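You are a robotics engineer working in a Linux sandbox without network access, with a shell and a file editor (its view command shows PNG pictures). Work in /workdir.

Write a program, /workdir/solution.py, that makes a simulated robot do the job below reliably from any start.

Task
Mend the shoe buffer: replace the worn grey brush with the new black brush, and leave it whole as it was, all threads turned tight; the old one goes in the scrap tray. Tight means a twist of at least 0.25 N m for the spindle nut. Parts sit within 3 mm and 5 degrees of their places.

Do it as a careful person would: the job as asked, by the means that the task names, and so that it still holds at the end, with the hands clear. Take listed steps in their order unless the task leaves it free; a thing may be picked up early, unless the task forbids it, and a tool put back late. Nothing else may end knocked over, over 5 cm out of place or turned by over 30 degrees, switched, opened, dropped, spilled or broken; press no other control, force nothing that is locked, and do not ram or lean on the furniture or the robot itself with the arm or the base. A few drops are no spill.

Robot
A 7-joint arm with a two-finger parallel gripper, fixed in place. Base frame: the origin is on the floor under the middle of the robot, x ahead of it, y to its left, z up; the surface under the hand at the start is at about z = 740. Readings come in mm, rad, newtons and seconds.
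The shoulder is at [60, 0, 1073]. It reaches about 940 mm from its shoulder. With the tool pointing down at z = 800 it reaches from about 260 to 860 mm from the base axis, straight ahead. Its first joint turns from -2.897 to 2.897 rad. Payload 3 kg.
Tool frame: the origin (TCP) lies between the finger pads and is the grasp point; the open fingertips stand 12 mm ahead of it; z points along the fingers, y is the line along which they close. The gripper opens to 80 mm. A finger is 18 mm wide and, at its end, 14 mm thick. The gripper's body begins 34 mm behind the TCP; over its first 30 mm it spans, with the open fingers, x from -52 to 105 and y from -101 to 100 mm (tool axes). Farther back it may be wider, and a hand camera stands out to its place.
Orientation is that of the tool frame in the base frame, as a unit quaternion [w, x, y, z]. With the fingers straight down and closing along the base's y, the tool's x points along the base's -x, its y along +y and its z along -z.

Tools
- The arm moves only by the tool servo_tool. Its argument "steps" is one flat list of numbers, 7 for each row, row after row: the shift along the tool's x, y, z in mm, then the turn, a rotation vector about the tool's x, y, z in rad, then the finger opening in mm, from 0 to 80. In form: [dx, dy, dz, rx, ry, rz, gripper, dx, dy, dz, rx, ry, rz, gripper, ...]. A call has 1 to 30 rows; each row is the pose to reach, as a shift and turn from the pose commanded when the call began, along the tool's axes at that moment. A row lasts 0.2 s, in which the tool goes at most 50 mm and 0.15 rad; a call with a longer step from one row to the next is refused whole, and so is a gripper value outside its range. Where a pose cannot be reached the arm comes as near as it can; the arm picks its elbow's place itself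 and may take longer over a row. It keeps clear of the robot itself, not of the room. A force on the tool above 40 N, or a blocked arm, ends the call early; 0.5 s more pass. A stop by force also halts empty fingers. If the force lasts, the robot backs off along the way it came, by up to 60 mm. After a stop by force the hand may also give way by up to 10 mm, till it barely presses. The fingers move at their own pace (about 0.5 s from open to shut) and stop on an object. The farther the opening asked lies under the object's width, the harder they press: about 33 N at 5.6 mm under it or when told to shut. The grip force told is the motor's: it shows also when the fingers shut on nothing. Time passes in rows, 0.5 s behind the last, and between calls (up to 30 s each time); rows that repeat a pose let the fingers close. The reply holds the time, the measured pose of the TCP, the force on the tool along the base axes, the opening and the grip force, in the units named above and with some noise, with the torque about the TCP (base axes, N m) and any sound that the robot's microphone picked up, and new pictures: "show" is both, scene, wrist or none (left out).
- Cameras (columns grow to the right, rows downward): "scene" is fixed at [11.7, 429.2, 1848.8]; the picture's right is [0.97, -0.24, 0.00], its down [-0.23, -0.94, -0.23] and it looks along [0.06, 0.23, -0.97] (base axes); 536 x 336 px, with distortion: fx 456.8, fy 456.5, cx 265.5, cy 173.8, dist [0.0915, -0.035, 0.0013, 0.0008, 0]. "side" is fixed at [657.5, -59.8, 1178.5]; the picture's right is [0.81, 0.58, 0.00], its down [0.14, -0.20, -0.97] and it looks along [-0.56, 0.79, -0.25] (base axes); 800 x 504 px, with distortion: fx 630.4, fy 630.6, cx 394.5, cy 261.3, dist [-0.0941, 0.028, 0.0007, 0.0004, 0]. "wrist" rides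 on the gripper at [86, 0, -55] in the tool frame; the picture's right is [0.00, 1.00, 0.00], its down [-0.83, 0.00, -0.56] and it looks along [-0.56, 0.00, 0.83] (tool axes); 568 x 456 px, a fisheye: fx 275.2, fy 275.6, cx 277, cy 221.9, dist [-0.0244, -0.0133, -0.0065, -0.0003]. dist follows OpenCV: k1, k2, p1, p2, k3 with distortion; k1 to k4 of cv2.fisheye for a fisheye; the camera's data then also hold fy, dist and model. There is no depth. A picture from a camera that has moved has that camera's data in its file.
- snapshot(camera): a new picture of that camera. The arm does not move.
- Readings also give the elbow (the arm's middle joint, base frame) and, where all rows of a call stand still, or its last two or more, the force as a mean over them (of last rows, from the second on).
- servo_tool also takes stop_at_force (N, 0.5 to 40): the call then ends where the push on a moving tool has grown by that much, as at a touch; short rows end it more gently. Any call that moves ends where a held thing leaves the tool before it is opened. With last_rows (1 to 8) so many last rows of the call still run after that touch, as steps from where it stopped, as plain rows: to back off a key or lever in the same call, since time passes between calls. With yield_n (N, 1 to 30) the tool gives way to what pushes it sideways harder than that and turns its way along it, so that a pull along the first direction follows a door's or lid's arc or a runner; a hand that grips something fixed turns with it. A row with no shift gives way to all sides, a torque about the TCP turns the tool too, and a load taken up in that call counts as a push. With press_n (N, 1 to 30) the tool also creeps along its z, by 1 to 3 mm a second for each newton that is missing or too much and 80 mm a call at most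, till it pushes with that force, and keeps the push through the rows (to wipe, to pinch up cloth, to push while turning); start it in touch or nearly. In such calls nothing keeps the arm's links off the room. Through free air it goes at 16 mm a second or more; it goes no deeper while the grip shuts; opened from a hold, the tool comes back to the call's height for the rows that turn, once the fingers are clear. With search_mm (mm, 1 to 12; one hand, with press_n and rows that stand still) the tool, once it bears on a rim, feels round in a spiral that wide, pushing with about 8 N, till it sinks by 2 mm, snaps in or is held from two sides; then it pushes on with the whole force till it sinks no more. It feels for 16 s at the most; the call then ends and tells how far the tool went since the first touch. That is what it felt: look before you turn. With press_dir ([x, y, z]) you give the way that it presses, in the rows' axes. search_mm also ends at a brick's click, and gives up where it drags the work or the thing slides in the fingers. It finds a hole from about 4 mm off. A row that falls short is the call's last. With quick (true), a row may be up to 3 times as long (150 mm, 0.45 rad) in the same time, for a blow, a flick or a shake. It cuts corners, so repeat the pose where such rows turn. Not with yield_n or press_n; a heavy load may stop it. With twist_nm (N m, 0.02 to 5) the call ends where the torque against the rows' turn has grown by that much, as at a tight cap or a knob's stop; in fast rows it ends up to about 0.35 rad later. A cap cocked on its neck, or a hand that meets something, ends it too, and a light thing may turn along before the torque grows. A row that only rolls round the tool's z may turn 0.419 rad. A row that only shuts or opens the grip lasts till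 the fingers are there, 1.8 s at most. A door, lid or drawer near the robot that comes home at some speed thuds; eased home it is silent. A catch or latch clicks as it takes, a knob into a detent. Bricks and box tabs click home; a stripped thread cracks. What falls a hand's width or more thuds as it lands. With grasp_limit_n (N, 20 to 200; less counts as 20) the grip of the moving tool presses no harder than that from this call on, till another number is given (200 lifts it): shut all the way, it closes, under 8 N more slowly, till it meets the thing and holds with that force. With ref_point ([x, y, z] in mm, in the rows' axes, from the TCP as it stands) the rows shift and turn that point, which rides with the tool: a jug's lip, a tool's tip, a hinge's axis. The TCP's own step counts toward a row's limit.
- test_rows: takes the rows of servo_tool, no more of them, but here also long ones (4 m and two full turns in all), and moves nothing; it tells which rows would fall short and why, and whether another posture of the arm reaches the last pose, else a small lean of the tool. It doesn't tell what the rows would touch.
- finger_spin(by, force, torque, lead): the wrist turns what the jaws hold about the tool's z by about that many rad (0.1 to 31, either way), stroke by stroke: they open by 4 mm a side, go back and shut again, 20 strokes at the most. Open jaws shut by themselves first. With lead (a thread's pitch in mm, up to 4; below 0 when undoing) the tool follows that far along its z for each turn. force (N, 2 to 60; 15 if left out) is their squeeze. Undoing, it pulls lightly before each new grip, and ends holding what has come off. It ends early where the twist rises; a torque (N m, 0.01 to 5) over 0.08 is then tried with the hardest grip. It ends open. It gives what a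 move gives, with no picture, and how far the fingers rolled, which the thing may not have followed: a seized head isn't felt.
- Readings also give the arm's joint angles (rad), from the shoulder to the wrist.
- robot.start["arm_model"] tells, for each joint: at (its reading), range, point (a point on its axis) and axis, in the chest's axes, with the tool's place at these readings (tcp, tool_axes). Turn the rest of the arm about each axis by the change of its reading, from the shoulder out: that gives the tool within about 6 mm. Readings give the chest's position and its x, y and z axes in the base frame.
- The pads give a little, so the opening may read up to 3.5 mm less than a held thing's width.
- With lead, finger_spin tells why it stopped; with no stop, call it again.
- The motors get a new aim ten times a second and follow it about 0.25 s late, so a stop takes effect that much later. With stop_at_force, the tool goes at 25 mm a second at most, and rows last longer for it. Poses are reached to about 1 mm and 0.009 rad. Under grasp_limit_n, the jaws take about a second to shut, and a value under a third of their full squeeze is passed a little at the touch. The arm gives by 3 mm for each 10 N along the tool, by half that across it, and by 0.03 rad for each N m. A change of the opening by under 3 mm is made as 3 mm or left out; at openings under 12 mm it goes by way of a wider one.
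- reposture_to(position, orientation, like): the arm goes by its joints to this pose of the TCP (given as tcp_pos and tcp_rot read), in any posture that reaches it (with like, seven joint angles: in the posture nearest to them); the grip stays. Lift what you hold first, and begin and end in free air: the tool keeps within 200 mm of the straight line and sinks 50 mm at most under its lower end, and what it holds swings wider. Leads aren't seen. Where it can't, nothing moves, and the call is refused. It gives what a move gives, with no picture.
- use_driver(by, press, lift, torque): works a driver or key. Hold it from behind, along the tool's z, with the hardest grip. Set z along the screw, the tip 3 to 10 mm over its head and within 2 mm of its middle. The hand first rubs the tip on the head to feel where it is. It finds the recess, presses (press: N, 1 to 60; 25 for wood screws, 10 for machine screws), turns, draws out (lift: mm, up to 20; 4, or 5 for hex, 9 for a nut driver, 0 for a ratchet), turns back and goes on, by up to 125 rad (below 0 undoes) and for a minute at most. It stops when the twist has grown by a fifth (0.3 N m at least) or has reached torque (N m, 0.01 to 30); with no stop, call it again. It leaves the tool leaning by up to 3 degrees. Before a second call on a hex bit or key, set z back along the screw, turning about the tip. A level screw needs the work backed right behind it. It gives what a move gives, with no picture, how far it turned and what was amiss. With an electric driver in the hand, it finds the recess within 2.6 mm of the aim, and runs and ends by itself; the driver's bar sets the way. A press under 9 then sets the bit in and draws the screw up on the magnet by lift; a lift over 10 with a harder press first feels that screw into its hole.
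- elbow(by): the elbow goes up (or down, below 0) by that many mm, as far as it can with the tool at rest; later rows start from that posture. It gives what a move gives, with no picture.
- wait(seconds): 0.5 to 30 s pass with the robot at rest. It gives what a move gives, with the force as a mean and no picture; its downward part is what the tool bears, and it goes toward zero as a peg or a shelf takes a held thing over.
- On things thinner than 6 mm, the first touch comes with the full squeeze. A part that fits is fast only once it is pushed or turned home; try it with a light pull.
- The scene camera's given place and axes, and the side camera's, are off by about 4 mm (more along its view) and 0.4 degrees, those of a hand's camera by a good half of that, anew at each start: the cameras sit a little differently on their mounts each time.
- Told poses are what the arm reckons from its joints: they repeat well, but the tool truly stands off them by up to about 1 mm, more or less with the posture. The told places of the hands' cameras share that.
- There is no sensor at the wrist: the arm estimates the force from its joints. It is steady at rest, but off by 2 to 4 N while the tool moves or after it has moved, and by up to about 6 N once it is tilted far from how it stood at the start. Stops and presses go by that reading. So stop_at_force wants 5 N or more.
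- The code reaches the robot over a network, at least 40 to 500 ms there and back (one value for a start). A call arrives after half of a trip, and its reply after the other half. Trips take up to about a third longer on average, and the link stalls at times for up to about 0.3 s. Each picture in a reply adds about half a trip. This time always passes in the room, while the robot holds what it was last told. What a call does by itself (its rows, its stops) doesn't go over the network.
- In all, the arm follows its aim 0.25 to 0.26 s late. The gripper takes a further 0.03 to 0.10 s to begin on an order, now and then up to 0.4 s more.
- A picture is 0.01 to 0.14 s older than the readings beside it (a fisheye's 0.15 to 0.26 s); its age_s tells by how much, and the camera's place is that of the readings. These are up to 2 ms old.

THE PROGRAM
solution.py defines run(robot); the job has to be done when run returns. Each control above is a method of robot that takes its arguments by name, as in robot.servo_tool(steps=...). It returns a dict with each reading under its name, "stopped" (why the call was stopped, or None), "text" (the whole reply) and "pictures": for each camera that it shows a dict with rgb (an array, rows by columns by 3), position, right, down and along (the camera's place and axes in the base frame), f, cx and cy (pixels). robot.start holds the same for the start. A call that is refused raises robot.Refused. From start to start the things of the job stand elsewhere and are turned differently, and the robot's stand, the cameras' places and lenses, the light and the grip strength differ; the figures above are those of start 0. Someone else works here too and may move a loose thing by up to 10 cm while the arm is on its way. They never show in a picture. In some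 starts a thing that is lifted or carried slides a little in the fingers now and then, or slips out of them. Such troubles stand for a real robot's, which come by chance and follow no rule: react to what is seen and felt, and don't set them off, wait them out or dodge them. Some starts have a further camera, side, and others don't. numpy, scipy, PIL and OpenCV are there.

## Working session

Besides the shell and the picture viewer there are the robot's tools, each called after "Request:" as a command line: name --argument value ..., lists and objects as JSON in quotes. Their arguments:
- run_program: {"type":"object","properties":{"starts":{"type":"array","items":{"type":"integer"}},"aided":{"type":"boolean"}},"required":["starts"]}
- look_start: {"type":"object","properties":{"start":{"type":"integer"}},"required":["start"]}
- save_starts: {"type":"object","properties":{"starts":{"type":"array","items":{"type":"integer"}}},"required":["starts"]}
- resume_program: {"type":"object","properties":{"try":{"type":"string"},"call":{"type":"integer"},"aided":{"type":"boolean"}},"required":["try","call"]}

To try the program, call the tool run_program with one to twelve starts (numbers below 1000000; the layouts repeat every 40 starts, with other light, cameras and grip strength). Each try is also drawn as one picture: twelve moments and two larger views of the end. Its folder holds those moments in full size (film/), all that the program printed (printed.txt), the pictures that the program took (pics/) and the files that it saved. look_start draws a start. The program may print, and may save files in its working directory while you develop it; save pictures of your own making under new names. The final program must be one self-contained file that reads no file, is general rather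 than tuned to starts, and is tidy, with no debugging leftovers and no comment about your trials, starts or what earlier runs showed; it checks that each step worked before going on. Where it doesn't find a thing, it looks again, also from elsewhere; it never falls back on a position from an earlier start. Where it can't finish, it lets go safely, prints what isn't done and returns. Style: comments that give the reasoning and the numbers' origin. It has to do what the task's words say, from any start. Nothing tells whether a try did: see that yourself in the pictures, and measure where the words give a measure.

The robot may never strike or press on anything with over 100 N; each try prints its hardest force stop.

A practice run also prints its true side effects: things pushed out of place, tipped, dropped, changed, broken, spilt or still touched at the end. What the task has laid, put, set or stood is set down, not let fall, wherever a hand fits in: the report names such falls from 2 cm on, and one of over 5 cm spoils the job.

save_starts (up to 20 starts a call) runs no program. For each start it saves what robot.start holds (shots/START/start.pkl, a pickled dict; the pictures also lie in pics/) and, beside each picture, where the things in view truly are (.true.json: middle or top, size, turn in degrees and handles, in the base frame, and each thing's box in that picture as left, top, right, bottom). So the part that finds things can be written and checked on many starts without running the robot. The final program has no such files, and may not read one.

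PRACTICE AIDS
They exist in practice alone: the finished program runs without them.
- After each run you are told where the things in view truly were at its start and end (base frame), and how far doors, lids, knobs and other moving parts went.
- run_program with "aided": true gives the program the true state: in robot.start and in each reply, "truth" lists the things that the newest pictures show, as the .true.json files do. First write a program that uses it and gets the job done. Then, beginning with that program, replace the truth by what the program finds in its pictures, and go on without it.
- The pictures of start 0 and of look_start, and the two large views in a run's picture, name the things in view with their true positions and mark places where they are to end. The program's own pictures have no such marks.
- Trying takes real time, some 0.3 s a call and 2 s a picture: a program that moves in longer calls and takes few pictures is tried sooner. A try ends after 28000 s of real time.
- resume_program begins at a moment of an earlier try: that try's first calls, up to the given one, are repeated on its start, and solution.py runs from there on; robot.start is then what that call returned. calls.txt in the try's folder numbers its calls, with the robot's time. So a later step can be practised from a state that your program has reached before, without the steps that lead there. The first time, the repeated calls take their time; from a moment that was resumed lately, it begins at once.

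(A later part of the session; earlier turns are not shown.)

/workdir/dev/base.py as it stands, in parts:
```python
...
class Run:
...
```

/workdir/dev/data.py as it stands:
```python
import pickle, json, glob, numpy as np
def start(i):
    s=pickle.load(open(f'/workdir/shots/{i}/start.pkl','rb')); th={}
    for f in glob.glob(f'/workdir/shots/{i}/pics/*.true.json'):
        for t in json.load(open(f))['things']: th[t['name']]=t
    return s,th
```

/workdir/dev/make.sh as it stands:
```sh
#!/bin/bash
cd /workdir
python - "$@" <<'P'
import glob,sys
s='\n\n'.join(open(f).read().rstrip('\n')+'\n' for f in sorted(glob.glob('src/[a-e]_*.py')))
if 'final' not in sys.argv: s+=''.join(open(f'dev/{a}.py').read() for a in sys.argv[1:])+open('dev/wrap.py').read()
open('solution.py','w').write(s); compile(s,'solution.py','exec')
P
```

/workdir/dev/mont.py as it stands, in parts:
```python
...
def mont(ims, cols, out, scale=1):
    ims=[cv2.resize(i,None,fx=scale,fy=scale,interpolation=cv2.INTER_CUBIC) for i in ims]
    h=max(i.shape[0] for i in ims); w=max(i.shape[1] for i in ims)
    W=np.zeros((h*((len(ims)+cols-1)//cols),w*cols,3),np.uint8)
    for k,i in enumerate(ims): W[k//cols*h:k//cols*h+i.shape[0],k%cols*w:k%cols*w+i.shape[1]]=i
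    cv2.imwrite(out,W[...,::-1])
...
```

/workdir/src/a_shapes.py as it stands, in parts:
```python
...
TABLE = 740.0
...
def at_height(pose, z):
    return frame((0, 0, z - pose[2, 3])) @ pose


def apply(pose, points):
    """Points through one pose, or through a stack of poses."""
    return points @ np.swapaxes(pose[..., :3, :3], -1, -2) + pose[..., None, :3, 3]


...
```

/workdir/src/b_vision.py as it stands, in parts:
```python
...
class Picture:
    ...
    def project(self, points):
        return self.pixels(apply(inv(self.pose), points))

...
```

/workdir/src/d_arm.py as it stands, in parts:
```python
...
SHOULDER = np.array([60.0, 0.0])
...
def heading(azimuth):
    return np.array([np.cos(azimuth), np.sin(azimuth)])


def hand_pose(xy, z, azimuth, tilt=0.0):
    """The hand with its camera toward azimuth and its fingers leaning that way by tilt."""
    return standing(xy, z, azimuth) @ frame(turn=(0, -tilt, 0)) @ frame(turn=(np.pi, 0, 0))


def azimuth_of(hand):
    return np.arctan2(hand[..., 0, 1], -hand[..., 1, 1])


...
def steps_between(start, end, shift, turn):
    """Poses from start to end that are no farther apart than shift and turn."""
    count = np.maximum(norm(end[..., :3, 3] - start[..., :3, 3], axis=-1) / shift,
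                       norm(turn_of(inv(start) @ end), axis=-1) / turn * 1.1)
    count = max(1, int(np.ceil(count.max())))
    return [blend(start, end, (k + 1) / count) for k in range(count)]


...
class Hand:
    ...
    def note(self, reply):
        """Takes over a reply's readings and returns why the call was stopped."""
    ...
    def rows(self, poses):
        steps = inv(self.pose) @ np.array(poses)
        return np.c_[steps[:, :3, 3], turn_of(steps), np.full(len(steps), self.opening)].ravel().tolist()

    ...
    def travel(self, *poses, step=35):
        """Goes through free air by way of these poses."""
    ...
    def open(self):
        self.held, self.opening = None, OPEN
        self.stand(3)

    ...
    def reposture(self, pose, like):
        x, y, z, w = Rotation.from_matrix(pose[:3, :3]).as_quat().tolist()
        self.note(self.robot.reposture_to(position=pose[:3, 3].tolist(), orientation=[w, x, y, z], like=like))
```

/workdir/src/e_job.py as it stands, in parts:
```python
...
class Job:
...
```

Request:
run_program --starts '[3,8,9,10,11,12,14,16]' --aided true

```text
start 3: the program ran to its end; ended at 10 s after 16 calls; force stops 0; side effects: none; picture: runs/017_start3/film.png
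truly, at the start (base frame, mm): black brush middle [424.0, 706.0, 759.0], turned -152.0 degrees; spindle spacer middle [70.0, 690.0, 848.0], turned 0.0 degrees; polishing disc middle [70.0, 690.0, 871.0], turned 0.0 degrees; clamp plate middle [70.0, 690.0, 891.0], turned 0.0 degrees; spindle nut middle [70.0, 690.0, 905.0], turned 0.0 degrees; worn grey brush middle [70.0, 690.0, 821.0], turned 0.0 degrees; scrap top [260.0, 615.0, 744.0], turned 0.0 degrees
truly, at the end (base frame, mm): black brush middle [424.0, 706.0, 759.0], turned -152.0 degrees; spindle spacer middle [70.0, 690.0, 848.0], turned 0.0 degrees; polishing disc middle [70.0, 690.0, 871.0], turned 0.0 degrees; clamp plate middle [70.0, 690.0, 891.0], turned 0.0 degrees; spindle nut middle [70.0, 690.0, 905.0], turned 0.0 degrees; worn grey brush middle [70.0, 690.0, 821.0], turned 0.0 degrees; scrap top [260.0, 615.0, 744.0], turned 0.0 degrees
Setback: it found no way there; nothing moved
Setback: it found no way there; nothing moved
Setback: it found no way there; nothing moved
Setback: it found no way there; nothing moved
Setback: it found no way there; nothing moved
Setback: it found no way there; nothing moved
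Setback: it found no way there; nothing moved
Setback: it found no way there; nothing moved
Setback: it found no way there; nothing moved
Setback: it found no way there; nothing moved
Setback: it found no way there; nothing moved
Setback: it found no way there; nothing moved
Setback: it found no way there; nothing moved
Setback: it found no way there; nothing moved
Setback: it found no way there; nothing moved
Setback: it found no way there; nothing moved
Not done: too much went wrong.

start 8: the program ran to its end; ended at 528 s after 132 calls; force stops 0; side effects: sb worn was dropped, not set down; picture: runs/017_start8/film.png
truly, at the start (base frame, mm): black brush middle [870.0, -36.0, 759.0], turned -131.0 degrees; polishing disc middle [740.0, 180.0, 871.0], turned -90.0 degrees; clamp plate middle [740.0, 180.0, 891.0], turned -90.0 degrees; spindle nut middle [740.0, 180.0, 905.0], turned -90.0 degrees; worn grey brush middle [740.0, 180.0, 821.0], turned -90.0 degrees; scrap top [665.0, -10.0, 744.0], turned -90.0 degrees; scrap tray middle [665.0, -10.0, 752.0], turned -90.0 degrees
truly, at the end (base frame, mm): black brush middle [870.0, -36.0, 759.0], turned -131.0 degrees; spindle spacer middle [711.0, 290.0, 748.0], turned -104.0 degrees; polishing disc middle [596.0, 524.0, 755.0], turned -76.0 degrees; clamp plate middle [601.0, 247.0, 745.0], turned -103.0 degrees; spindle nut middle [560.0, 148.0, 749.0], turned -13.0 degrees; worn grey brush middle [762.0, -233.0, 759.0], turned -135.0 degrees; scrap top [665.0, -10.0, 744.0], turned -90.0 degrees; scrap tray middle [665.0, -10.0, 752.0], turned -90.0 degrees
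spindle nut 2.3 [560.0, 148.0, 749.0] 180
clamp plate 2.3 [601.0, 247.0, 745.0] 0
polishing disc -0.7 [596.0, 524.0, 755.0] 0
spindle spacer -0.5 [711.0, 290.0, 748.0] 0
worn grey brush 1.29 [762.0, -233.0, 759.0] 0
touch 57.339297535625704 20.200000000000045 [-2.3, -3.0, -0.3] None
touch 63.07723500153423 26.299999999999955 [-1.0, -3.4, 0.4] stopped in row 28: the force on the tool changed by as much as was asked; the commanded pose now lies on the row's line, as far along as the tool got
Not done: end of the experiment.

start 9: the program ran to its end; ended at 470 s after 134 calls; force stops 0; side effects: sb worn was dropped, not set down; picture: runs/017_start9/film.png
truly, at the start (base frame, mm): black brush middle [922.0, 74.0, 759.0], turned 152.0 degrees; polishing disc middle [740.0, 280.0, 871.0], turned -90.0 degrees; clamp plate middle [740.0, 280.0, 891.0], turned -90.0 degrees; spindle nut middle [740.0, 280.0, 905.0], turned -90.0 degrees; worn grey brush middle [740.0, 280.0, 821.0], turned -90.0 degrees; scrap top [665.0, 90.0, 744.0], turned -90.0 degrees
truly, at the end (base frame, mm): black brush middle [922.0, 74.0, 759.0], turned 152.0 degrees; spindle spacer middle [531.0, -7.0, 748.0], turned -75.0 degrees; polishing disc middle [556.0, 579.0, 755.0], turned -31.0 degrees; clamp plate middle [771.0, -106.0, 745.0], turned 120.0 degrees; spindle nut middle [527.0, 410.0, 749.0], turned 150.0 degrees; worn grey brush middle [652.0, -295.0, 759.0], turned -76.0 degrees; scrap top [665.0, 90.0, 744.0], turned -90.0 degrees; scrap tray middle [665.0, 90.0, 752.0], turned -90.0 degrees
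spindle nut 1.5 [527.0, 410.0, 749.0] 0
clamp plate 1.9 [771.0, -106.0, 745.0] 180
polishing disc 0.5 [556.0, 579.0, 755.0] 0
spindle spacer -0.5 [531.0, -7.0, 748.0] 0
worn grey brush 0.1 [652.0, -295.0, 759.0] 0
touch 57.27143038523984 20.0 [-0.5, 2.0, -1.3] None
touch 63.23826297708741 26.100000000000023 [-0.3, 1.0, -1.1] stopped in row 28: the force on the tool changed by as much as was asked; the commanded pose now lies on the row's line, as far along as the tool got
Not done: end of the experiment.

start 10: the program ran to its end; ended at 453 s after 118 calls; force stops 0; side effects: sb worn was dropped, not set down; picture: runs/017_start10/film.png
truly, at the start (base frame, mm): black brush middle [801.0, 16.0, 759.0], turned -107.0 degrees; spindle spacer middle [690.0, 230.0, 848.0], turned -90.0 degrees; polishing disc middle [690.0, 230.0, 871.0], turned -90.0 degrees; clamp plate middle [690.0, 230.0, 891.0], turned -90.0 degrees; spindle nut middle [690.0, 230.0, 905.0], turned -90.0 degrees; worn grey brush middle [690.0, 230.0, 821.0], turned -90.0 degrees; scrap top [615.0, 40.0, 744.0], turned -90.0 degrees
truly, at the end (base frame, mm): 
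spindle nut 2.3 [480.0, 322.0, 749.0] 180
touch 57.27143038523984 20.399999999999977 [-1.1, 1.6, 2.5] None
touch 62.96823037828808 26.299999999999955 [-1.5, 1.2, 2.3] stopped in row 29: the force on the tool changed by as much as was asked; the commanded pose now lies on the row's line, as far along as the tool got
Not done: end of the experiment.

start 11: the program ran to its end; ended at 356 s after 82 calls; force stops 0; side effects: none; picture: runs/017_start11/film.png
truly, at the start (base frame, mm): black brush middle [837.0, 10.0, 759.0], turned -33.0 degrees; polishing disc middle [740.0, 180.0, 871.0], turned -90.0 degrees; clamp plate middle [740.0, 180.0, 891.0], turned -90.0 degrees; spindle nut middle [740.0, 180.0, 905.0], turned -90.0 degrees; worn grey brush middle [740.0, 180.0, 821.0], turned -90.0 degrees; scrap top [665.0, -10.0, 744.0], turned -90.0 degrees
truly, at the end (base frame, mm): black brush middle [837.0, 10.0, 759.0], turned -33.0 degrees; polishing disc middle [740.0, 180.0, 871.0], turned -90.0 degrees; clamp plate middle [740.0, 180.0, 891.0], turned -90.0 degrees; spindle nut middle [459.0, 206.0, 749.0], turned -172.0 degrees; worn grey brush middle [740.0, 180.0, 821.0], turned -90.0 degrees; scrap top [665.0, -10.0, 744.0], turned -90.0 degrees; scrap tray middle [665.0, -10.0, 752.0], turned -90.0 degrees; shoe buffer leaflet middle [1034.0, 274.0, 873.0], turned -87.0 degrees
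spindle nut 2.3 [459.0, 206.0, 749.0] 180
Setback: the clamp plate is not where it was
Not done: the clamp plate was not found.

start 12: the program ran to its end; ended at 426 s after 115 calls; force stops 0; side effects: sb worn was dropped, not set down; picture: runs/017_start12/film.png
truly, at the start (base frame, mm): black brush middle [765.0, 341.0, 759.0], turned -171.0 degrees; spindle spacer middle [640.0, 380.0, 848.0], turned -90.0 degrees; polishing disc middle [640.0, 380.0, 871.0], turned -90.0 degrees; clamp plate middle [640.0, 380.0, 891.0], turned -90.0 degrees; spindle nut middle [640.0, 380.0, 905.0], turned -90.0 degrees; worn grey brush middle [640.0, 380.0, 821.0], turned -90.0 degrees; scrap top [565.0, 190.0, 744.0], turned -90.0 degrees
truly, at the end (base frame, mm): 
touch -29.703443997240566 20.100000000000023 [-0.1, 2.8, 1.7] None
touch -39.949805345568926 24.0 [1.5, 3.5, 2.1] stopped in row 30: the force on the tool changed by as much as was asked; the commanded pose now lies on the row's line, as far along as the tool got
Not done: end of the experiment.

start 14: the program ran to its end; ended at 483 s after 125 calls; force stops 0; side effects: sb worn was dropped, not set down; picture: runs/017_start14/film.png
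truly, at the start (base frame, mm): black brush middle [765.0, 34.0, 759.0], turned 168.0 degrees; spindle spacer middle [690.0, 180.0, 848.0], turned -90.0 degrees; polishing disc middle [690.0, 180.0, 871.0], turned -90.0 degrees; clamp plate middle [690.0, 180.0, 891.0], turned -90.0 degrees; spindle nut middle [690.0, 180.0, 905.0], turned -90.0 degrees; worn grey brush middle [690.0, 180.0, 821.0], turned -90.0 degrees; scrap top [615.0, -10.0, 744.0], turned -90.0 degrees
truly, at the end (base frame, mm): 
spindle nut 2.3 [498.0, -134.0, 749.0] 0
clamp plate 1.9 [562.0, 405.0, 745.0] 180
polishing disc -0.7 [750.0, -323.0, 755.0] 0
touch 57.25209497013337 19.899999999999977 [2.4, -1.0, 1.6] None
touch 62.74468859563571 25.600000000000023 [1.8, -1.0, 1.8] stopped in row 30: the force on the tool changed by as much as was asked; the commanded pose now lies on the row's line, as far along as the tool got
Not done: end of the experiment.

start 16: the program ran to its end; ended at 494 s after 134 calls; force stops 0; side effects: sb worn was dropped, not set down; picture: runs/017_start16/film.png
truly, at the start (base frame, mm): black brush middle [295.0, 848.0, 759.0], turned 145.0 degrees; spindle spacer middle [20.0, 740.0, 848.0], turned 0.0 degrees; polishing disc middle [20.0, 740.0, 871.0], turned 0.0 degrees; clamp plate middle [20.0, 740.0, 891.0], turned 0.0 degrees; spindle nut middle [20.0, 740.0, 905.0], turned 0.0 degrees; worn grey brush middle [20.0, 740.0, 821.0], turned 0.0 degrees; scrap top [210.0, 665.0, 744.0], turned 0.0 degrees
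truly, at the end (base frame, mm): 
Setback: the arm fell short of a pose
Setback: the worn grey brush has been moved
touch -30.015678532075654 20.100000000000023 [0.5, -1.6, -2.8] None
touch -39.309882184993896 22.399999999999977 [-0.4, -2.4, -0.7] stopped in row 2: the force on the tool changed by as much as was asked; the commanded pose now lies on the row's line, as far along as the tool got
Not done: end of the experiment.
```

```bash
cd /workdir; head -5 runs/017_start3/trace.txt; head -5 runs/017_start3/calls.txt | cut -c1-300; echo; grep -n -B8 -A3 SETBACK runs/017_start11/trace.txt | cut -c1-220; echo; grep -n -B10 -A6 SETBACK runs/017_start16/trace.txt | cut -c1-330; python - <<'P'
exec(open('dev/base.py').read())
for i in range(40):
    s,t=start(i); print(i,np.array(s['joint angles']),np.array(s['tcp_pos']),np.array(s['elbow']),t['spindle nut']['centre'][:2])
P
```

```text
cpu 6 s

52- 39 261.8 _park.examine.<lambda>.look [464.  203.  964.9] az -150 t 0.3 F [-1.9  2.1 -0.8] w 70.2 |  
53-       plan 24 feasible 10 best 0.16 0.2s
54- 40 265.8 _park.examine.go.travel [464.5 203.3 965. ] az 120 t 0.2 F [-0.5  3.1 -2. ] w 70.2 |  
55- 41 266.8 _park.examine.<lambda>.look [464.4 203.5 965.1] az 120 t 0.1 F [-0.5  3.  -2. ] w 70.2 |  
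56-       plan 48 feasible 22 best 0.15 0.2s
57- 42 269.6 take.approach.travel [740.4 178.9 946.8] az 135 t -0.4 F [-1.9  1.   0.3] w 70.2 |  
58- 43 270.6 take.approach.relocate.<lambda>.look [740.1 178.9 947.1] az 135 t -0.5 F [-2.1  1.   0.1] w 70.2 |  
59-       locate_on_spindle clamp plate None
60:  SETBACK the clamp plate is not where it was
61-       plan 2 feasible 1 best 0.12 0.1s
62- 44 273.9 search.look_at.go.travel [ 643.3  153.3 1060.7] az -165 t 0.3 F [-0.6  0.8 -1.3] w 70.2 |  
63- 45 274.8 search.look_at.<lambda>.look [ 643.4  153.3 1060.5] az -165 t 0.3 F [-0.7  0.8 -1.3] w 70.2 |  

134- 98 394.7 _scrap._park.open [410.3 438.5 909.6] az -60 t 4.9 F [ 0.  -0.3  0.4] w 69.9 |  heard: thud
135- 99 397.3 _scrap._park [410.3 438.5 909.6] az -60 t 4.9 F [ 0.1 -0.1  0.6] w 69.9 |  
136-100 398.8 _scrap._park.rise.travel [409.8 438.9 945.7] az -60 t 4.9 F [-1.8  0.1 -1.4] w 69.9 |  
137-101 400.9 _scrap._park.go_home.travel [ 359.4  375.2 1100. ] az -60 t 5.1 F [-0.9  0.  -1. ] w 69.9 |  
138-102 403.2 _scrap._park.go_home.reposture [ 360.   375.1 1099.9] az -129 t 0.0 F [-0.6 -0.2 -1.8] w 69.9 |  
139-       plan 2 feasible 1 best 0.02 0.2s
140-103 404.6 _scrap._park.look_at.go.travel [ 347.3  359.7 1060.3] az -129 t -0.3 F [-0.7  0.6 -0.7] w 69.9 |  
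141-104 405.4 _scrap._park.look_at.<lambda>.look [ 347.3  359.8 1060.3] az -129 t -0.3 F [-0.7  0.7 -0.8] w 69.9 |  
142-       plan 48 feasible 3 best 3.28 0.2s
143-105 411.1 _scrap.go.travel [-191.2  472.4  983.4] az -73 t -19.7 F [-1.2  0.5 -1.9] w 69.9 |  
144:  SETBACK the arm fell short of a pose
145-       plan 192 feasible 81 best 1.30 0.6s
146-106 417.4 take.approach.travel [411.1 440.1 966.9] az 135 t -0.1 F [-1.1 -1.8 -1.6] w 69.9 |  
147-107 418.3 take.approach.relocate.<lambda>.look [410.9 440.1 967. ] az 135 t -0.1 F [-1.1 -1.8 -1.7] w 69.9 |  
148-       locate worn grey brush [349.3 544.5 740. ] lean 0.0 share 0.96 
149:  SETBACK the worn grey brush has been moved
150-       plan 192 feasible 92 best 0.09 0.6s
151-108 421.1 take.approach.travel [348.9 544.6 970.8] az 142 t 0.2 F [-1.2 -0.6 -1. ] w 69.9 |  
152-109 422.0 take.approach.relocate.<lambda>.look [349.2 544.4 970.9] az 142 t 0.2 F [-1.1 -0.6 -1. ] w 69.9 |  
153-       locate worn grey brush [348.7 544.9 740. ] lean 0.0 share 0.92 
154-110 425.2 take.approach.close_in.travel [349.5 544.5 822.9] az 142 t 0.3 F [-1.   0.1  0.1] w 69.9 |  
155-111 426.1 take.approach.close_in.relocate.<lambda>.look [349.4 544.5 823. ] az 142 t 0.3 F [-1.1  0.1  0.1] w 69.9 |  
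0 [ 0.77 -0.59  0.07  2.32  0.04  1.41  0.82] [ 305.   282.1 1195.4] [ -19.8  -71.  1382.1] [70.0, 690.0]
1 [-0.13 -0.75 -0.11  2.48 -0.07  1.41 -0.2 ] [ 373.9  -87.8 1174.8] [ -95.9   11.9 1360. ] [640.0, 230.0]
2 [-1.2  -0.23 -0.04  2.16 -0.01  1.2  -1.24] [ 214.5 -460.5 1130.6] [  60.  -11. 1399.] [651.0, -325.0]
3 [ 0.92 -0.73  0.83  2.14  0.51  1.55  1.59] [-140.7  375.8 1202.5] [ -89.9  -97.  1346.1] [70.0, 690.0]
4 [-0.03 -0.71 -0.06  2.45 -0.04  1.4  -0.07] [ 394.4  -35.8 1175.7] [ -85.    -0.9 1366.1] [740.0, 280.0]
5 [-0.2  -0.25 -0.03  2.18 -0.01  1.22 -0.22] [ 525.4 -107.1 1138. ] [  59.9   -2.  1400.1] [640.0, 380.0]
6 [ 0.54 -0.21  0.01  2.23  0.    1.12  0.55] [ 473.5  253.  1098.2] [  73.     8.1 1399.2] [640.0, 230.0]
7 [ 0.01 -0.29 -0.01  2.31 -0.    1.12  0.01] [ 517.6    2.6 1099.6] [  48.    -0.8 1399.1] [740.0, 280.0]
8 [ 0.08 -0.33  0.01  2.31  0.    1.16  0.08] [ 507.2   38.8 1114. ] [  35.    -0.9 1398.9] [740.0, 180.0]
9 [ 0.71 -0.38  0.02  2.22  0.01  1.31  0.73] [ 383.2  296.7 1169.4] [  26.9  -26.1 1396.9] [740.0, 280.0]
10 [ 0.58 -0.22  0.02  2.11  0.    1.24  0.59] [ 466.   276.1 1147.2] [  69.9    7.9 1398.9] [690.0, 230.0]
11 [ 0.63 -0.33  0.02  2.14  0.01  1.33  0.65] [ 422.6  279.8 1178.8] [  41.   -12.1 1399. ] [740.0, 180.0]
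12 [ 1.04 -0.34  0.03  2.18  0.01  1.3   1.06] [ 277.9  397.8 1167.4] [  44.8  -22.  1398.1] [640.0, 380.0]
13 [ 0.21 -0.76 -0.02  2.56 -0.02  1.34  0.19] [ 378.1   56.6 1146.2] [ -94.   -33.9 1358.9] [740.0, 180.0]
14 [-0.34 -0.76 -0.27  2.57 -0.19  1.32 -0.49] [ 318.3 -205.4 1132.6] [ -99.    32.1 1357. ] [690.0, 180.0]
15 [-0.04 -0.38 -0.03  2.2  -0.01  1.31 -0.07] [ 499.7  -34.4 1172.3] [  21.1   -1.  1397. ] [686.0, -361.0]
16 [ 1.02 -0.24  0.79  2.06  0.18  1.26  1.74] [ -95.4  482.8 1145.7] [   0.1   13.9 1393.9] [20.0, 740.0]
17 [-0.13 -0.24 -0.11  2.14 -0.03  1.24 -0.23] [ 529.1 -121.  1144.5] [  64.   -10.1 1399.1] [640.0, 280.0]
18 [ 0.8  -0.23  0.03  2.02  0.01  1.35  0.83] [ 386.8  364.6 1187.8] [  63.9    8.  1399. ] [396.0, 651.0]
19 [ 1.31 -0.55  0.13  2.48  0.07  1.21  1.39] [ 104.2  380.7 1120.6] [  25.   -89.1 1385. ] [70.0, 690.0]
20 [-0.16 -0.42 -0.03  2.41 -0.01  1.15 -0.18] [ 471.4  -80.8 1107. ] [   7.2    5.9 1394.8] [690.0, 180.0]
21 [-0.16 -0.33 -0.04  2.33 -0.01  1.15 -0.19] [ 497.3  -89.9 1107.8] [  35.     1.  1398.9] [790.0, 180.0]
22 [-0.51 -0.52 -0.12  2.29 -0.06  1.36 -0.6 ] [ 375.9 -243.3 1184. ] [ -18.   33. 1388.] [690.0, 230.0]
23 [ 0.02 -0.3   0.    2.07  0.    1.37  0.02] [ 526.8    9.3 1196.2] [  46.    -0.1 1399.1] [690.0, 280.0]
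24 [ 0.   -0.68 -0.01  2.58 -0.01  1.24 -0.  ] [ 403.9   -2.9 1116.2] [ -73.9   -1.  1370.9] [690.0, 330.0]
25 [-0.47 -0.55 -0.35  2.45 -0.19  1.22 -0.7 ] [ 312.3 -300.1 1120.5] [ -40.9   20.  1382.9] [650.0, -325.0]
26 [ 0.37 -0.63  0.01  2.59  0.01  1.18  0.37] [ 389.4  130.3 1100.3] [ -53.   -43.2 1376.9] [790.0, 230.0]
27 [-0.01 -0.68 -0.05  2.43 -0.03  1.39 -0.04] [ 405.3  -25.2 1175. ] [ -74.9   -3.  1370.8] [721.0, -255.0]
28 [ 1.23 -0.08  0.02  1.96  0.    1.26  1.24] [ 233.5  508.2 1147.1] [  78.    54.9 1394. ] [361.0, 686.0]
29 [ 0.38 -0.66  0.04  2.52  0.02  1.28  0.4 ] [ 379.7  145.6 1134.4] [ -59.9  -45.  1372.9] [690.0, 130.0]
30 [ 1.35 -0.19  0.06  2.07  0.01  1.26  1.4 ] [ 139.4  494.1 1152.7] [  60.    21.9 1399.2] [467.0, 580.0]
31 [ 0.74 -0.5   0.02  2.42  0.01  1.23  0.75] [ 348.2  272.5 1129.5] [  -0.1  -53.  1390. ] [740.0, 380.0]
32 [ 1.24 -0.38 -0.06  2.16 -0.02  1.36  1.19] [ 233.1  405.  1189.7] [  52.   -39.9 1397.2] [640.0, 380.0]
33 [ 0.26 -0.66  0.07  2.38  0.04  1.42  0.31] [ 391.2  122.2 1190.8] [ -65.  -28. 1374.] [690.0, 330.0]
34 [ 0.56 -0.55  0.01  2.47  0.01  1.22  0.56] [ 382.4  205.1 1124. ] [ -21.   -49.9 1385.1] [640.0, 380.0]
35 [ 0.43 -0.54  0.06  2.36  0.03  1.32  0.47] [ 402.3  187.2 1164.8] [ -23.9  -34.  1387.1] [790.0, 230.0]
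36 [ 0.64 -0.3   0.02  2.32  0.01  1.12  0.65] [ 419.9  279.4 1101.3] [  47.    -6.9 1398.9] [640.0, 380.0]
37 [ 0.37 -0.42  0.02  2.34  0.01  1.22  0.38] [ 451.6  160.9 1134.1] [   8.9  -18.1 1395.1] [757.0, -290.0]
38 [-0.29 -0.39 -0.14  2.28 -0.06  1.25 -0.41] [ 452.2 -192.  1146.4] [  14.     0.9 1396. ] [690.0, 230.0]
39 [ 1.   -0.34  0.02  2.24  0.01  1.23  1.02] [ 294.   385.8 1142. ] [  43.9  -20.9 1399.1] [690.0, 380.0]head: cannot open 'runs/017_start3/calls.txt' for reading: No such file or directory
```

```bash
cd /workdir; head -8 runs/016_start3/trace.txt | cut -c1-500; python - <<'P'
exec(open('dev/base.py').read())
R=Run('016_start3')
print(R.log[1][1]['text']); print(R.log[2][1]['text'])
R=Run('017_start16'); print(R.log[1][1]['text']); print(R.log[105][1]['text'])
P
ls runs/017_start3; head -c 600 runs/016_start3/calls.txt
```

```text
       plan 2 feasible 1 best 0.20 0.1s
  1   4.5 survey.find_buffer.look_at.go.travel [ -24.7  490.8 1126.7] az -133 t -0.0 F [-1.6  0.1 -0.3] w 70.0 |  
  SETBACK the arm fell short of a pose
       plan 2 feasible 1 best 0.75 0.1s
  2   6.1 survey.find_buffer.look_at.go.travel [ -23.2  492.1 1125.7] az -132 t 0.0 F [-0.6 -0.4  0. ] w 70.0 |  
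  SETBACK the arm fell short of a pose
       plan 2 feasible 1 best 0.74 0.1s
  3   7.7 survey.find_buffer.look_at.go.travel [ -22.   493.1 1124.1] az -131 t -0.0 F [-1.7 -0.1 -0.1] w 70.0 |  
clock: 4.5
tcp_pos: [-24.7, 490.8, 1126.7]
tcp_rot: [0.0, -0.401, 0.916, 0.0]
contact_force: [-1.6, 0.1, -0.3]
moment: [-0.04, -0.19, -0.01]
gripper_width: 70.0
gripper_force: 0.1
joint angles: [-0.126, -1.44, 1.045, 2.018, 1.201, 1.974, 0.061]
elbow: [-236.0, 109.1, 1156.1]
out of reach, approached as far as the arm can: row 8 (row 8: the arm would meet the robot's body; short by 12.0 mm and 0.052 rad)
joints allow a turn about the tool's z of: [0.0, 0.0]
chest position: [0.0, -0.1, 1073.0]
chest axes: [[1.0, -0.0001, 0.0], [0.0001, 1.0, 0.0], [0.0, 0.0, 1.0]]
clock: 6.1
tcp_pos: [-23.2, 492.1, 1125.7]
tcp_rot: [0.0, -0.408, 0.913, 0.0]
contact_force: [-0.6, -0.4, 0.0]
moment: [-0.06, -0.06, 0.05]
gripper_width: 70.0
gripper_force: 0.2
joint angles: [-0.127, -1.436, 1.049, 2.018, 1.201, 1.969, 0.044]
elbow: [-235.9, 110.0, 1156.0]
out of reach, approached as far as the arm can: row 1 (row 1: the arm would meet the robot's body; short by 17.0 mm and 0.087 rad)
joints allow a turn about the tool's z of: [0.0, 0.0]
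chest position: [0.0, -0.1, 1073.0]
chest axes: [[1.0, 0.0, 0.0], [0.0, 1.0, 0.0], [0.0, 0.0, 1.0]]
clock: 3.7
tcp_pos: [32.5, 479.0, 1099.7]
tcp_rot: [0.001, 0.728, -0.685, -0.003]
contact_force: [-1.1, 0.9, -0.2]
moment: [-0.17, -0.08, 0.14]
gripper_width: 80.1
gripper_force: 0.0
joint angles: [1.562, -0.225, 0.061, 2.246, 0.021, 1.117, -0.019]
elbow: [54.8, 9.0, 1399.1]
chest position: [0.0, 0.0, 1072.9]
chest axes: [[1.0, 0.0, 0.0], [0.0, 1.0, 0.0], [0.0, 0.0, 1.0]]
clock: 411.1
tcp_pos: [-191.2, 472.4, 983.4]
tcp_rot: [-0.103, 0.792, -0.586, -0.137]
contact_force: [-1.2, 0.5, -1.9]
moment: [0.12, -0.14, 0.02]
gripper_width: 69.9
gripper_force: 0.1
joint angles: [2.225, -0.028, -0.169, 2.468, -0.192, 0.368, 0.356]
elbow: [27.1, 66.1, 1391.0]
out of reach, approached as far as the arm can: row 17 (row 17: the arm would meet the robot's body; short by 35.0 mm and 0.07 rad)
joints allow a turn about the tool's z of: [0.524, -4.014]
chest position: [0.0, 0.0, 1072.9]
chest axes: [[1.0, 0.0001, 0.0], [-0.0001, 1.0, 0.0], [0.0, 0.0, 1.0]]
film
film.png
log.pkl
pics
printed.txt
solution.py
trace.txt
1 4.5 s servo_tool
2 6.1 s servo_tool
3 7.7 s servo_tool
4 9.4 s servo_tool
5 11.0 s servo_tool
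6 12.7 s servo_tool
7 14.3 s servo_tool
8 15.9 s servo_tool
9 17.5 s servo_tool
10 18.9 s servo_tool
11 20.6 s servo_tool
12 22.1 s servo_tool
13 23.6 s servo_tool
14 25.3 s servo_tool
15 27.1 s servo_tool
16 28.7 s servo_tool
```

Request:
look_start --start 3

```text
clock: 0.0
tcp_pos: [-140.7, 375.8, 1202.5]
tcp_rot: [0.001, -0.001, 1.0, 0.0]
contact_force: [0.1, 0.1, 0.1]
moment: [-0.01, 0.01, 0.0]
gripper_width: 80.1
gripper_force: 0.0
joint angles: [0.92, -0.726, 0.829, 2.136, 0.51, 1.546, 1.592]
elbow: [-89.9, -97.0, 1346.1]
chest position: [0.0, -0.1, 1073.0]
chest axes: [[1.0, 0.0, 0.0], [0.0, 1.0, 0.0], [0.0, 0.0, 1.0]]
pictures: runs/018_start3/pics/000_scene.png, runs/018_start3/pics/000_wrist.png, runs/018_start3/pics/000_side.png
```

View /workdir/runs/016_start3/film.png

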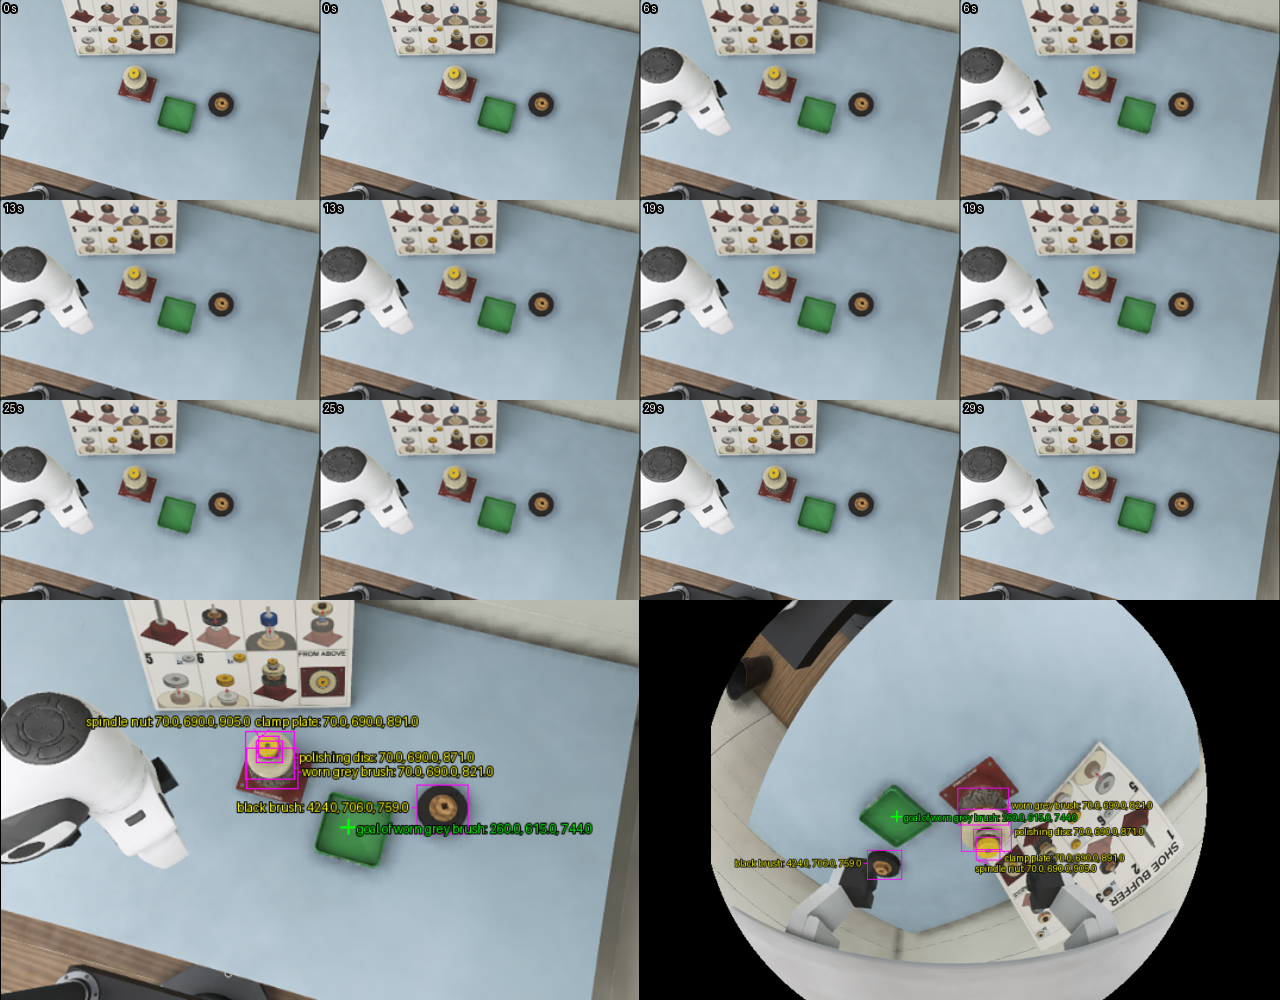

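```bash
cd /workdir; cat > dev/probe.py <<'P'

def run(robot):
    job = Job(robot); h = job.hand
    def show(tag):
        print(tag, h.pose[:3, 3].round(), round(np.degrees(azimuth_of(h.pose))), h.joints.round(2), h.reply['elbow'], [l for l in h.reply['text'].split('\n') if 'reach' in l])
    def test(tag, pose):
        r = robot.test_rows(steps=h.rows(steps_between(h.pose, pose, 35, 0.13)[:30]))
        print('test', tag, r['text'][:500].replace('\n', ' | '))
    show('start'); az = azimuth_of(h.pose); p = h.pose[:3, 3]
    home = hand_pose(SHOULDER + 480 * heading(1.56), TABLE + 360, 1.56 + np.pi)
    test('home', home)
    test('home, same azimuth', hand_pose(home[:2, 3], 1100, az))
    test('home, same azimuth and height', hand_pose(home[:2, 3], p[2], az))
    test('turn only', hand_pose(p, p[2], 1.56 + np.pi))
    test('out', hand_pose(p + (0, 100, 0), p[2], az))
    for tag, pose, like in (('home', home, [1.56, -0.2, 0, 2.2, 0, 1.1, 0]), ('home no like', home, None), ('home same az', hand_pose(home[:2, 3], 1100, az), [1.56, -0.2, 0, 2.2, 0, 1.1, 1.5]),
                       ('home high', at_height(home, 1200), [1.56, -0.2, 0, 2.2, 0, 1.1, 0])):
        try:
            x, y, z, w = Rotation.from_matrix(pose[:3, :3]).as_quat().tolist()
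            kw = dict(like=like) if like else {}
            h.note(robot.reposture_to(position=pose[:3, 3].tolist(), orientation=[w, x, y, z], **kw)); show(tag); break
        except robot.Refused as e: print(tag, 'refused', e)
    else:
        for k in range(5):
            try: h.travel(hand_pose(h.pose[:3, 3] + (35, 25, 0), p[2], az))
            except Setback as e: print(e)
            show('step')
            try: h.reposture(home, [1.56, -0.2, 0, 2.2, 0, 1.1, 0]); show('home'); break
            except robot.Refused as e: print('refused')
P
dev/make.sh probe
```

```text
(no output)
```

Request:
run_program --starts '[3,43,83,16]' --aided true

```text
start 3: the program ran to its end; ended at 11 s after 19 calls; force stops 0; side effects: none; picture: runs/019_start3/film.png
truly, at the start (base frame, mm): black brush middle [424.0, 706.0, 759.0], turned -152.0 degrees; spindle spacer middle [70.0, 690.0, 848.0], turned 0.0 degrees; polishing disc middle [70.0, 690.0, 871.0], turned 0.0 degrees; clamp plate middle [70.0, 690.0, 891.0], turned 0.0 degrees; spindle nut middle [70.0, 690.0, 905.0], turned 0.0 degrees; worn grey brush middle [70.0, 690.0, 821.0], turned 0.0 degrees; scrap top [260.0, 615.0, 744.0], turned 0.0 degrees
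truly, at the end (base frame, mm): black brush middle [424.0, 706.0, 759.0], turned -152.0 degrees; spindle spacer middle [70.0, 690.0, 848.0], turned 0.0 degrees; polishing disc middle [70.0, 690.0, 871.0], turned 0.0 degrees; clamp plate middle [70.0, 690.0, 891.0], turned 0.0 degrees; spindle nut middle [70.0, 690.0, 905.0], turned 0.0 degrees; worn grey brush middle [70.0, 690.0, 821.0], turned 0.0 degrees; scrap top [260.0, 615.0, 744.0], turned 0.0 degrees
start [-141.  376. 1202.] -180 [ 0.9 -0.7  0.8  2.1  0.5  1.6  1.6] [-89.9, -97.0, 1346.1] []
test home would fall short: row 6, 8, 9, 10, 11, 12, 13, 14 (row 6: the arm would meet the robot's body; short by 17.0 mm and 0.105 rad; another posture of the arm reaches the last pose)
test home, same azimuth would fall short: row 5, 6, 7, 8 (row 5: the arm would meet the robot's body; short by 29.0 mm and 0.0 rad; another posture of the arm reaches the last pose)
test home, same azimuth and height would fall short: row 4, 5, 6, 7 (row 4: the arm would meet the robot's body; short by 36.0 mm and 0.0 rad; another posture of the arm reaches the last pose)
test turn only every row is in reach
test out every row is in reach
home refused it found no way there; nothing moved
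home no like refused it found no way there; nothing moved
home same az refused it found no way there; nothing moved
home high refused it found no way there; nothing moved
step [-106.  401. 1202.] -180 [ 0.3 -1.2  0.9  2.   0.9  1.9  1.1] [-230.9, -12.0, 1220.1] []
refused
step [ -70.  426. 1202.] 180 [-0.1 -1.5  0.8  2.   1.1  2.2  0.9] [-245.0, 81.1, 1158.2] []
refused
the arm fell short of a pose
step [ -59.  434. 1203.] 180 [-0.1 -1.5  0.8  2.   1.1  2.2  0.9] [-241.0, 97.0, 1154.1] ["out of reach, approached as far as the arm can: row 1 (row 1: the arm would meet the robot's body; short by 7.0 mm and 0.0 rad)"]
refused
the arm fell short of a pose
step [ -58.  434. 1203.] 180 [-0.1 -1.5  0.8  2.   1.1  2.2  0.9] [-241.0, 97.0, 1154.1] ["out of reach, approached as far as the arm can: row 1 (row 1: the arm would meet the robot's body; short by 22.0 mm and 0.0 rad)"]
refused
the arm fell short of a pose
step [ -58.  434. 1203.] 180 [-0.1 -1.5  0.8  2.   1.1  2.2  0.9] [-241.0, 97.0, 1154.1] ["out of reach, approached as far as the arm can: row 1 (row 1: the arm would meet the robot's body; short by 22.0 mm and 0.0 rad)"]
refused

start 43: the program ran to its end; ended at 4 s after 6 calls; force stops 0; side effects: none; picture: runs/019_start43/film.png
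truly, at the start (base frame, mm): black brush middle [424.0, 706.0, 759.0], turned -152.0 degrees; spindle spacer middle [70.0, 690.0, 848.0], turned 0.0 degrees; polishing disc middle [70.0, 690.0, 871.0], turned 0.0 degrees; clamp plate middle [70.0, 690.0, 891.0], turned 0.0 degrees; spindle nut middle [70.0, 690.0, 905.0], turned 0.0 degrees; worn grey brush middle [70.0, 690.0, 821.0], turned 0.0 degrees; scrap top [260.0, 615.0, 744.0], turned 0.0 degrees; scrap tray middle [260.0, 615.0, 752.0], turned 0.0 degrees
truly, at the end (base frame, mm): black brush middle [424.0, 706.0, 759.0], turned -152.0 degrees; spindle spacer middle [70.0, 690.0, 848.0], turned 0.0 degrees; polishing disc middle [70.0, 690.0, 871.0], turned 0.0 degrees; clamp plate middle [70.0, 690.0, 891.0], turned 0.0 degrees; spindle nut middle [70.0, 690.0, 905.0], turned 0.0 degrees; worn grey brush middle [70.0, 690.0, 821.0], turned 0.0 degrees; scrap top [260.0, 615.0, 744.0], turned 0.0 degrees; scrap tray middle [260.0, 615.0, 752.0], turned 0.0 degrees
start [ 270.  403. 1132.] 180 [ 1.4 -0.3 -0.2  2.3 -0.1  1.2  1.2] [75.1, -31.0, 1398.0] []
test home every row is in reach
test home, same azimuth every row is in reach
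test home, same azimuth and height every row is in reach
test turn only every row is in reach
test out every row is in reach
home [  65.  480. 1100.] -91 [ 1.6 -0.2  0.   2.2  0.   1.1 -0. ] [59.8, 11.1, 1399.1] []

start 83: the program ran to its end; ended at 2 s after 6 calls; force stops 0; side effects: none; picture: runs/019_start83/film.png
truly, at the start (base frame, mm): black brush middle [424.0, 706.0, 759.0], turned -152.0 degrees; spindle spacer middle [70.0, 690.0, 848.0], turned 0.0 degrees; polishing disc middle [70.0, 690.0, 871.0], turned 0.0 degrees; clamp plate middle [70.0, 690.0, 891.0], turned 0.0 degrees; spindle nut middle [70.0, 690.0, 905.0], turned 0.0 degrees; worn grey brush middle [70.0, 690.0, 821.0], turned 0.0 degrees; scrap top [260.0, 615.0, 744.0], turned 0.0 degrees
truly, at the end (base frame, mm): black brush middle [424.0, 706.0, 759.0], turned -152.0 degrees; spindle spacer middle [70.0, 690.0, 848.0], turned 0.0 degrees; polishing disc middle [70.0, 690.0, 871.0], turned 0.0 degrees; clamp plate middle [70.0, 690.0, 891.0], turned 0.0 degrees; spindle nut middle [70.0, 690.0, 905.0], turned 0.0 degrees; worn grey brush middle [70.0, 690.0, 821.0], turned 0.0 degrees; scrap top [260.0, 615.0, 744.0], turned 0.0 degrees; scrap tray middle [260.0, 615.0, 752.0], turned 0.0 degrees
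start [ 332.  279. 1113.] 180 [ 1.1 -0.5 -0.3  2.5 -0.1  1.2  0.9] [35.9, -93.1, 1385.1] []
test home every row is in reach
test home, same azimuth every row is in reach
test home, same azimuth and height every row is in reach
test turn only every row is in reach
test out every row is in reach
home [  65.  480. 1100.] -91 [ 1.6 -0.2  0.   2.2 -0.   1.1  0. ] [60.0, 11.2, 1398.9] []

start 16: the program ran to its end; ended at 4 s after 6 calls; force stops 0; side effects: none; picture: runs/019_start16/film.png
truly, at the start (base frame, mm): black brush middle [295.0, 848.0, 759.0], turned 145.0 degrees; spindle spacer middle [20.0, 740.0, 848.0], turned 0.0 degrees; polishing disc middle [20.0, 740.0, 871.0], turned 0.0 degrees; clamp plate middle [20.0, 740.0, 891.0], turned 0.0 degrees; spindle nut middle [20.0, 740.0, 905.0], turned 0.0 degrees; worn grey brush middle [20.0, 740.0, 821.0], turned 0.0 degrees; scrap top [210.0, 665.0, 744.0], turned 0.0 degrees
truly, at the end (base frame, mm): black brush middle [295.0, 848.0, 759.0], turned 145.0 degrees; spindle spacer middle [20.0, 740.0, 848.0], turned 0.0 degrees; polishing disc middle [20.0, 740.0, 871.0], turned 0.0 degrees; clamp plate middle [20.0, 740.0, 891.0], turned 0.0 degrees; spindle nut middle [20.0, 740.0, 905.0], turned 0.0 degrees; worn grey brush middle [20.0, 740.0, 821.0], turned 0.0 degrees; scrap top [210.0, 665.0, 744.0], turned 0.0 degrees; scrap tray middle [210.0, 665.0, 752.0], turned 0.0 degrees
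start [ -95.  483. 1146.] -180 [ 1.  -0.2  0.8  2.1  0.2  1.3  1.7] [0.1, 13.9, 1393.9] []
test home every row is in reach
test home, same azimuth every row is in reach
test home, same azimuth and height every row is in reach
test turn only every row is in reach
test out every row is in reach
home [  65.  479. 1100.] -91 [ 1.5 -0.2  0.   2.2  0.   1.1 -0. ] [56.8, 9.0, 1399.1] []
```

```bash
cd /workdir; python - <<'P'
exec(open('dev/base.py').read())
ims=[]
for i in (3,16,0,19):
    s,t=start(i)
    print(i,{k:np.array(v['position']).round() for k,v in s['pictures'].items()})
    for cam in ('scene','wrist'):
        p=Picture(s['pictures'][cam]); im=s['pictures'][cam]['rgb'].copy()
        for xy,c in (((-167,163),(255,0,0)),((60,0),(0,255,0))):
            pts=np.c_[np.tile(xy,(30,1)),np.linspace(740,1300,30)]
            ok=apply(inv(p.pose),pts)[:,2]>10
            for q in p.project(pts)[ok]: cv2.circle(im,tuple(q.round().astype(int)),2,c,-1)
        ims.append(cv2.copyMakeBorder(im,0,456-im.shape[0],0,568-im.shape[1],0))
mont(ims,4,'view/m.png')
print(np.array([np.r_[i,start(i)[0]['pictures']['scene']['position'],start(i)[1]['spindle nut']['centre'][:2]] for i in range(40)]).round())
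P
```

```text
3 {'scene': array([ 258.,  384., 1844.]), 'wrist': array([-227.,  376., 1257.]), 'side': array([-1156.,  -321.,  1276.])}
16 {'scene': array([  39.,  519., 1853.]), 'wrist': array([-180.,  481., 1200.]), 'side': array([-926.,   -3., 1296.])}
0 {'scene': array([  12.,  429., 1849.]), 'wrist': array([ 220.,  283., 1250.]), 'side': array([ 658.,  -60., 1178.])}
19 {'scene': array([  65.,  354., 1736.]), 'wrist': array([  20.,  380., 1174.]), 'side': array([-478.,  213., 1270.])}
[[   0.   12.  429. 1849.   70.  690.]
 [   1.  370.  144. 1788.  640.  230.]
 [   2.  306. -109. 2170.  651. -325.]
 [   3.  258.  384. 1844.   70.  690.]
 [   4.  469.  -38. 1792.  740.  280.]
 [   5.  399.  -14. 1846.  640.  380.]
 [   6.  403.  -68. 1736.  640.  230.]
 [   7.  240.  296. 2095.  740.  280.]
 [   8.  461.  154. 1823.  740.  180.]
 [   9.  369.  198. 1813.  740.  280.]
 [  10.  471.  197. 1811.  690.  230.]
 [  11.  447.  189. 1796.  740.  180.]
 [  12.  324.  356. 1805.  640.  380.]
 [  13.  457.  293. 1808.  740.  180.]
 [  14.  335.    6. 1809.  690.  180.]
 [  15.  542. -170. 1816.  686. -361.]
 [  16.   39.  519. 1853.   20.  740.]
 [  17.  495.  154. 1878.  640.  280.]
 [  18.  100.  484. 2117.  396.  651.]
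 [  19.   65.  354. 1736.   70.  690.]
 [  20.  360.  170. 1827.  690.  180.]
 [  21.  489.  121. 1767.  790.  180.]
 [  22.  468.  226. 1883.  690.  230.]
 [  23.  252.  676. 1643.  690.  280.]
 [  24.  291.  374. 1758.  690.  330.]
 [  25.  443. -183. 1763.  650. -325.]
 [  26.  595.  189. 1835.  790.  230.]
 [  27.  538.   42. 1831.  721. -255.]
 [  28.  326.  888. 1787.  361.  686.]
 [  29.  193.  343. 2148.  690.  130.]
 [  30.  340.  408. 1834.  467.  580.]
 [  31.  283.  360. 2179.  740.  380.]
 [  32.  290.  388. 1826.  640.  380.]
 [  33.  344.  175. 1779.  690.  330.]
 [  34.  401.  255. 1833.  640.  380.]
 [  35.  520.  118. 1823.  790.  230.]
 [  36.  245.  142. 2110.  640.  380.]
 [  37.  530.   62. 1858.  757. -290.]
 [  38.  403.  174. 1792.  690.  230.]
 [  39.  391.  202. 1812.  690.  380.]]
```

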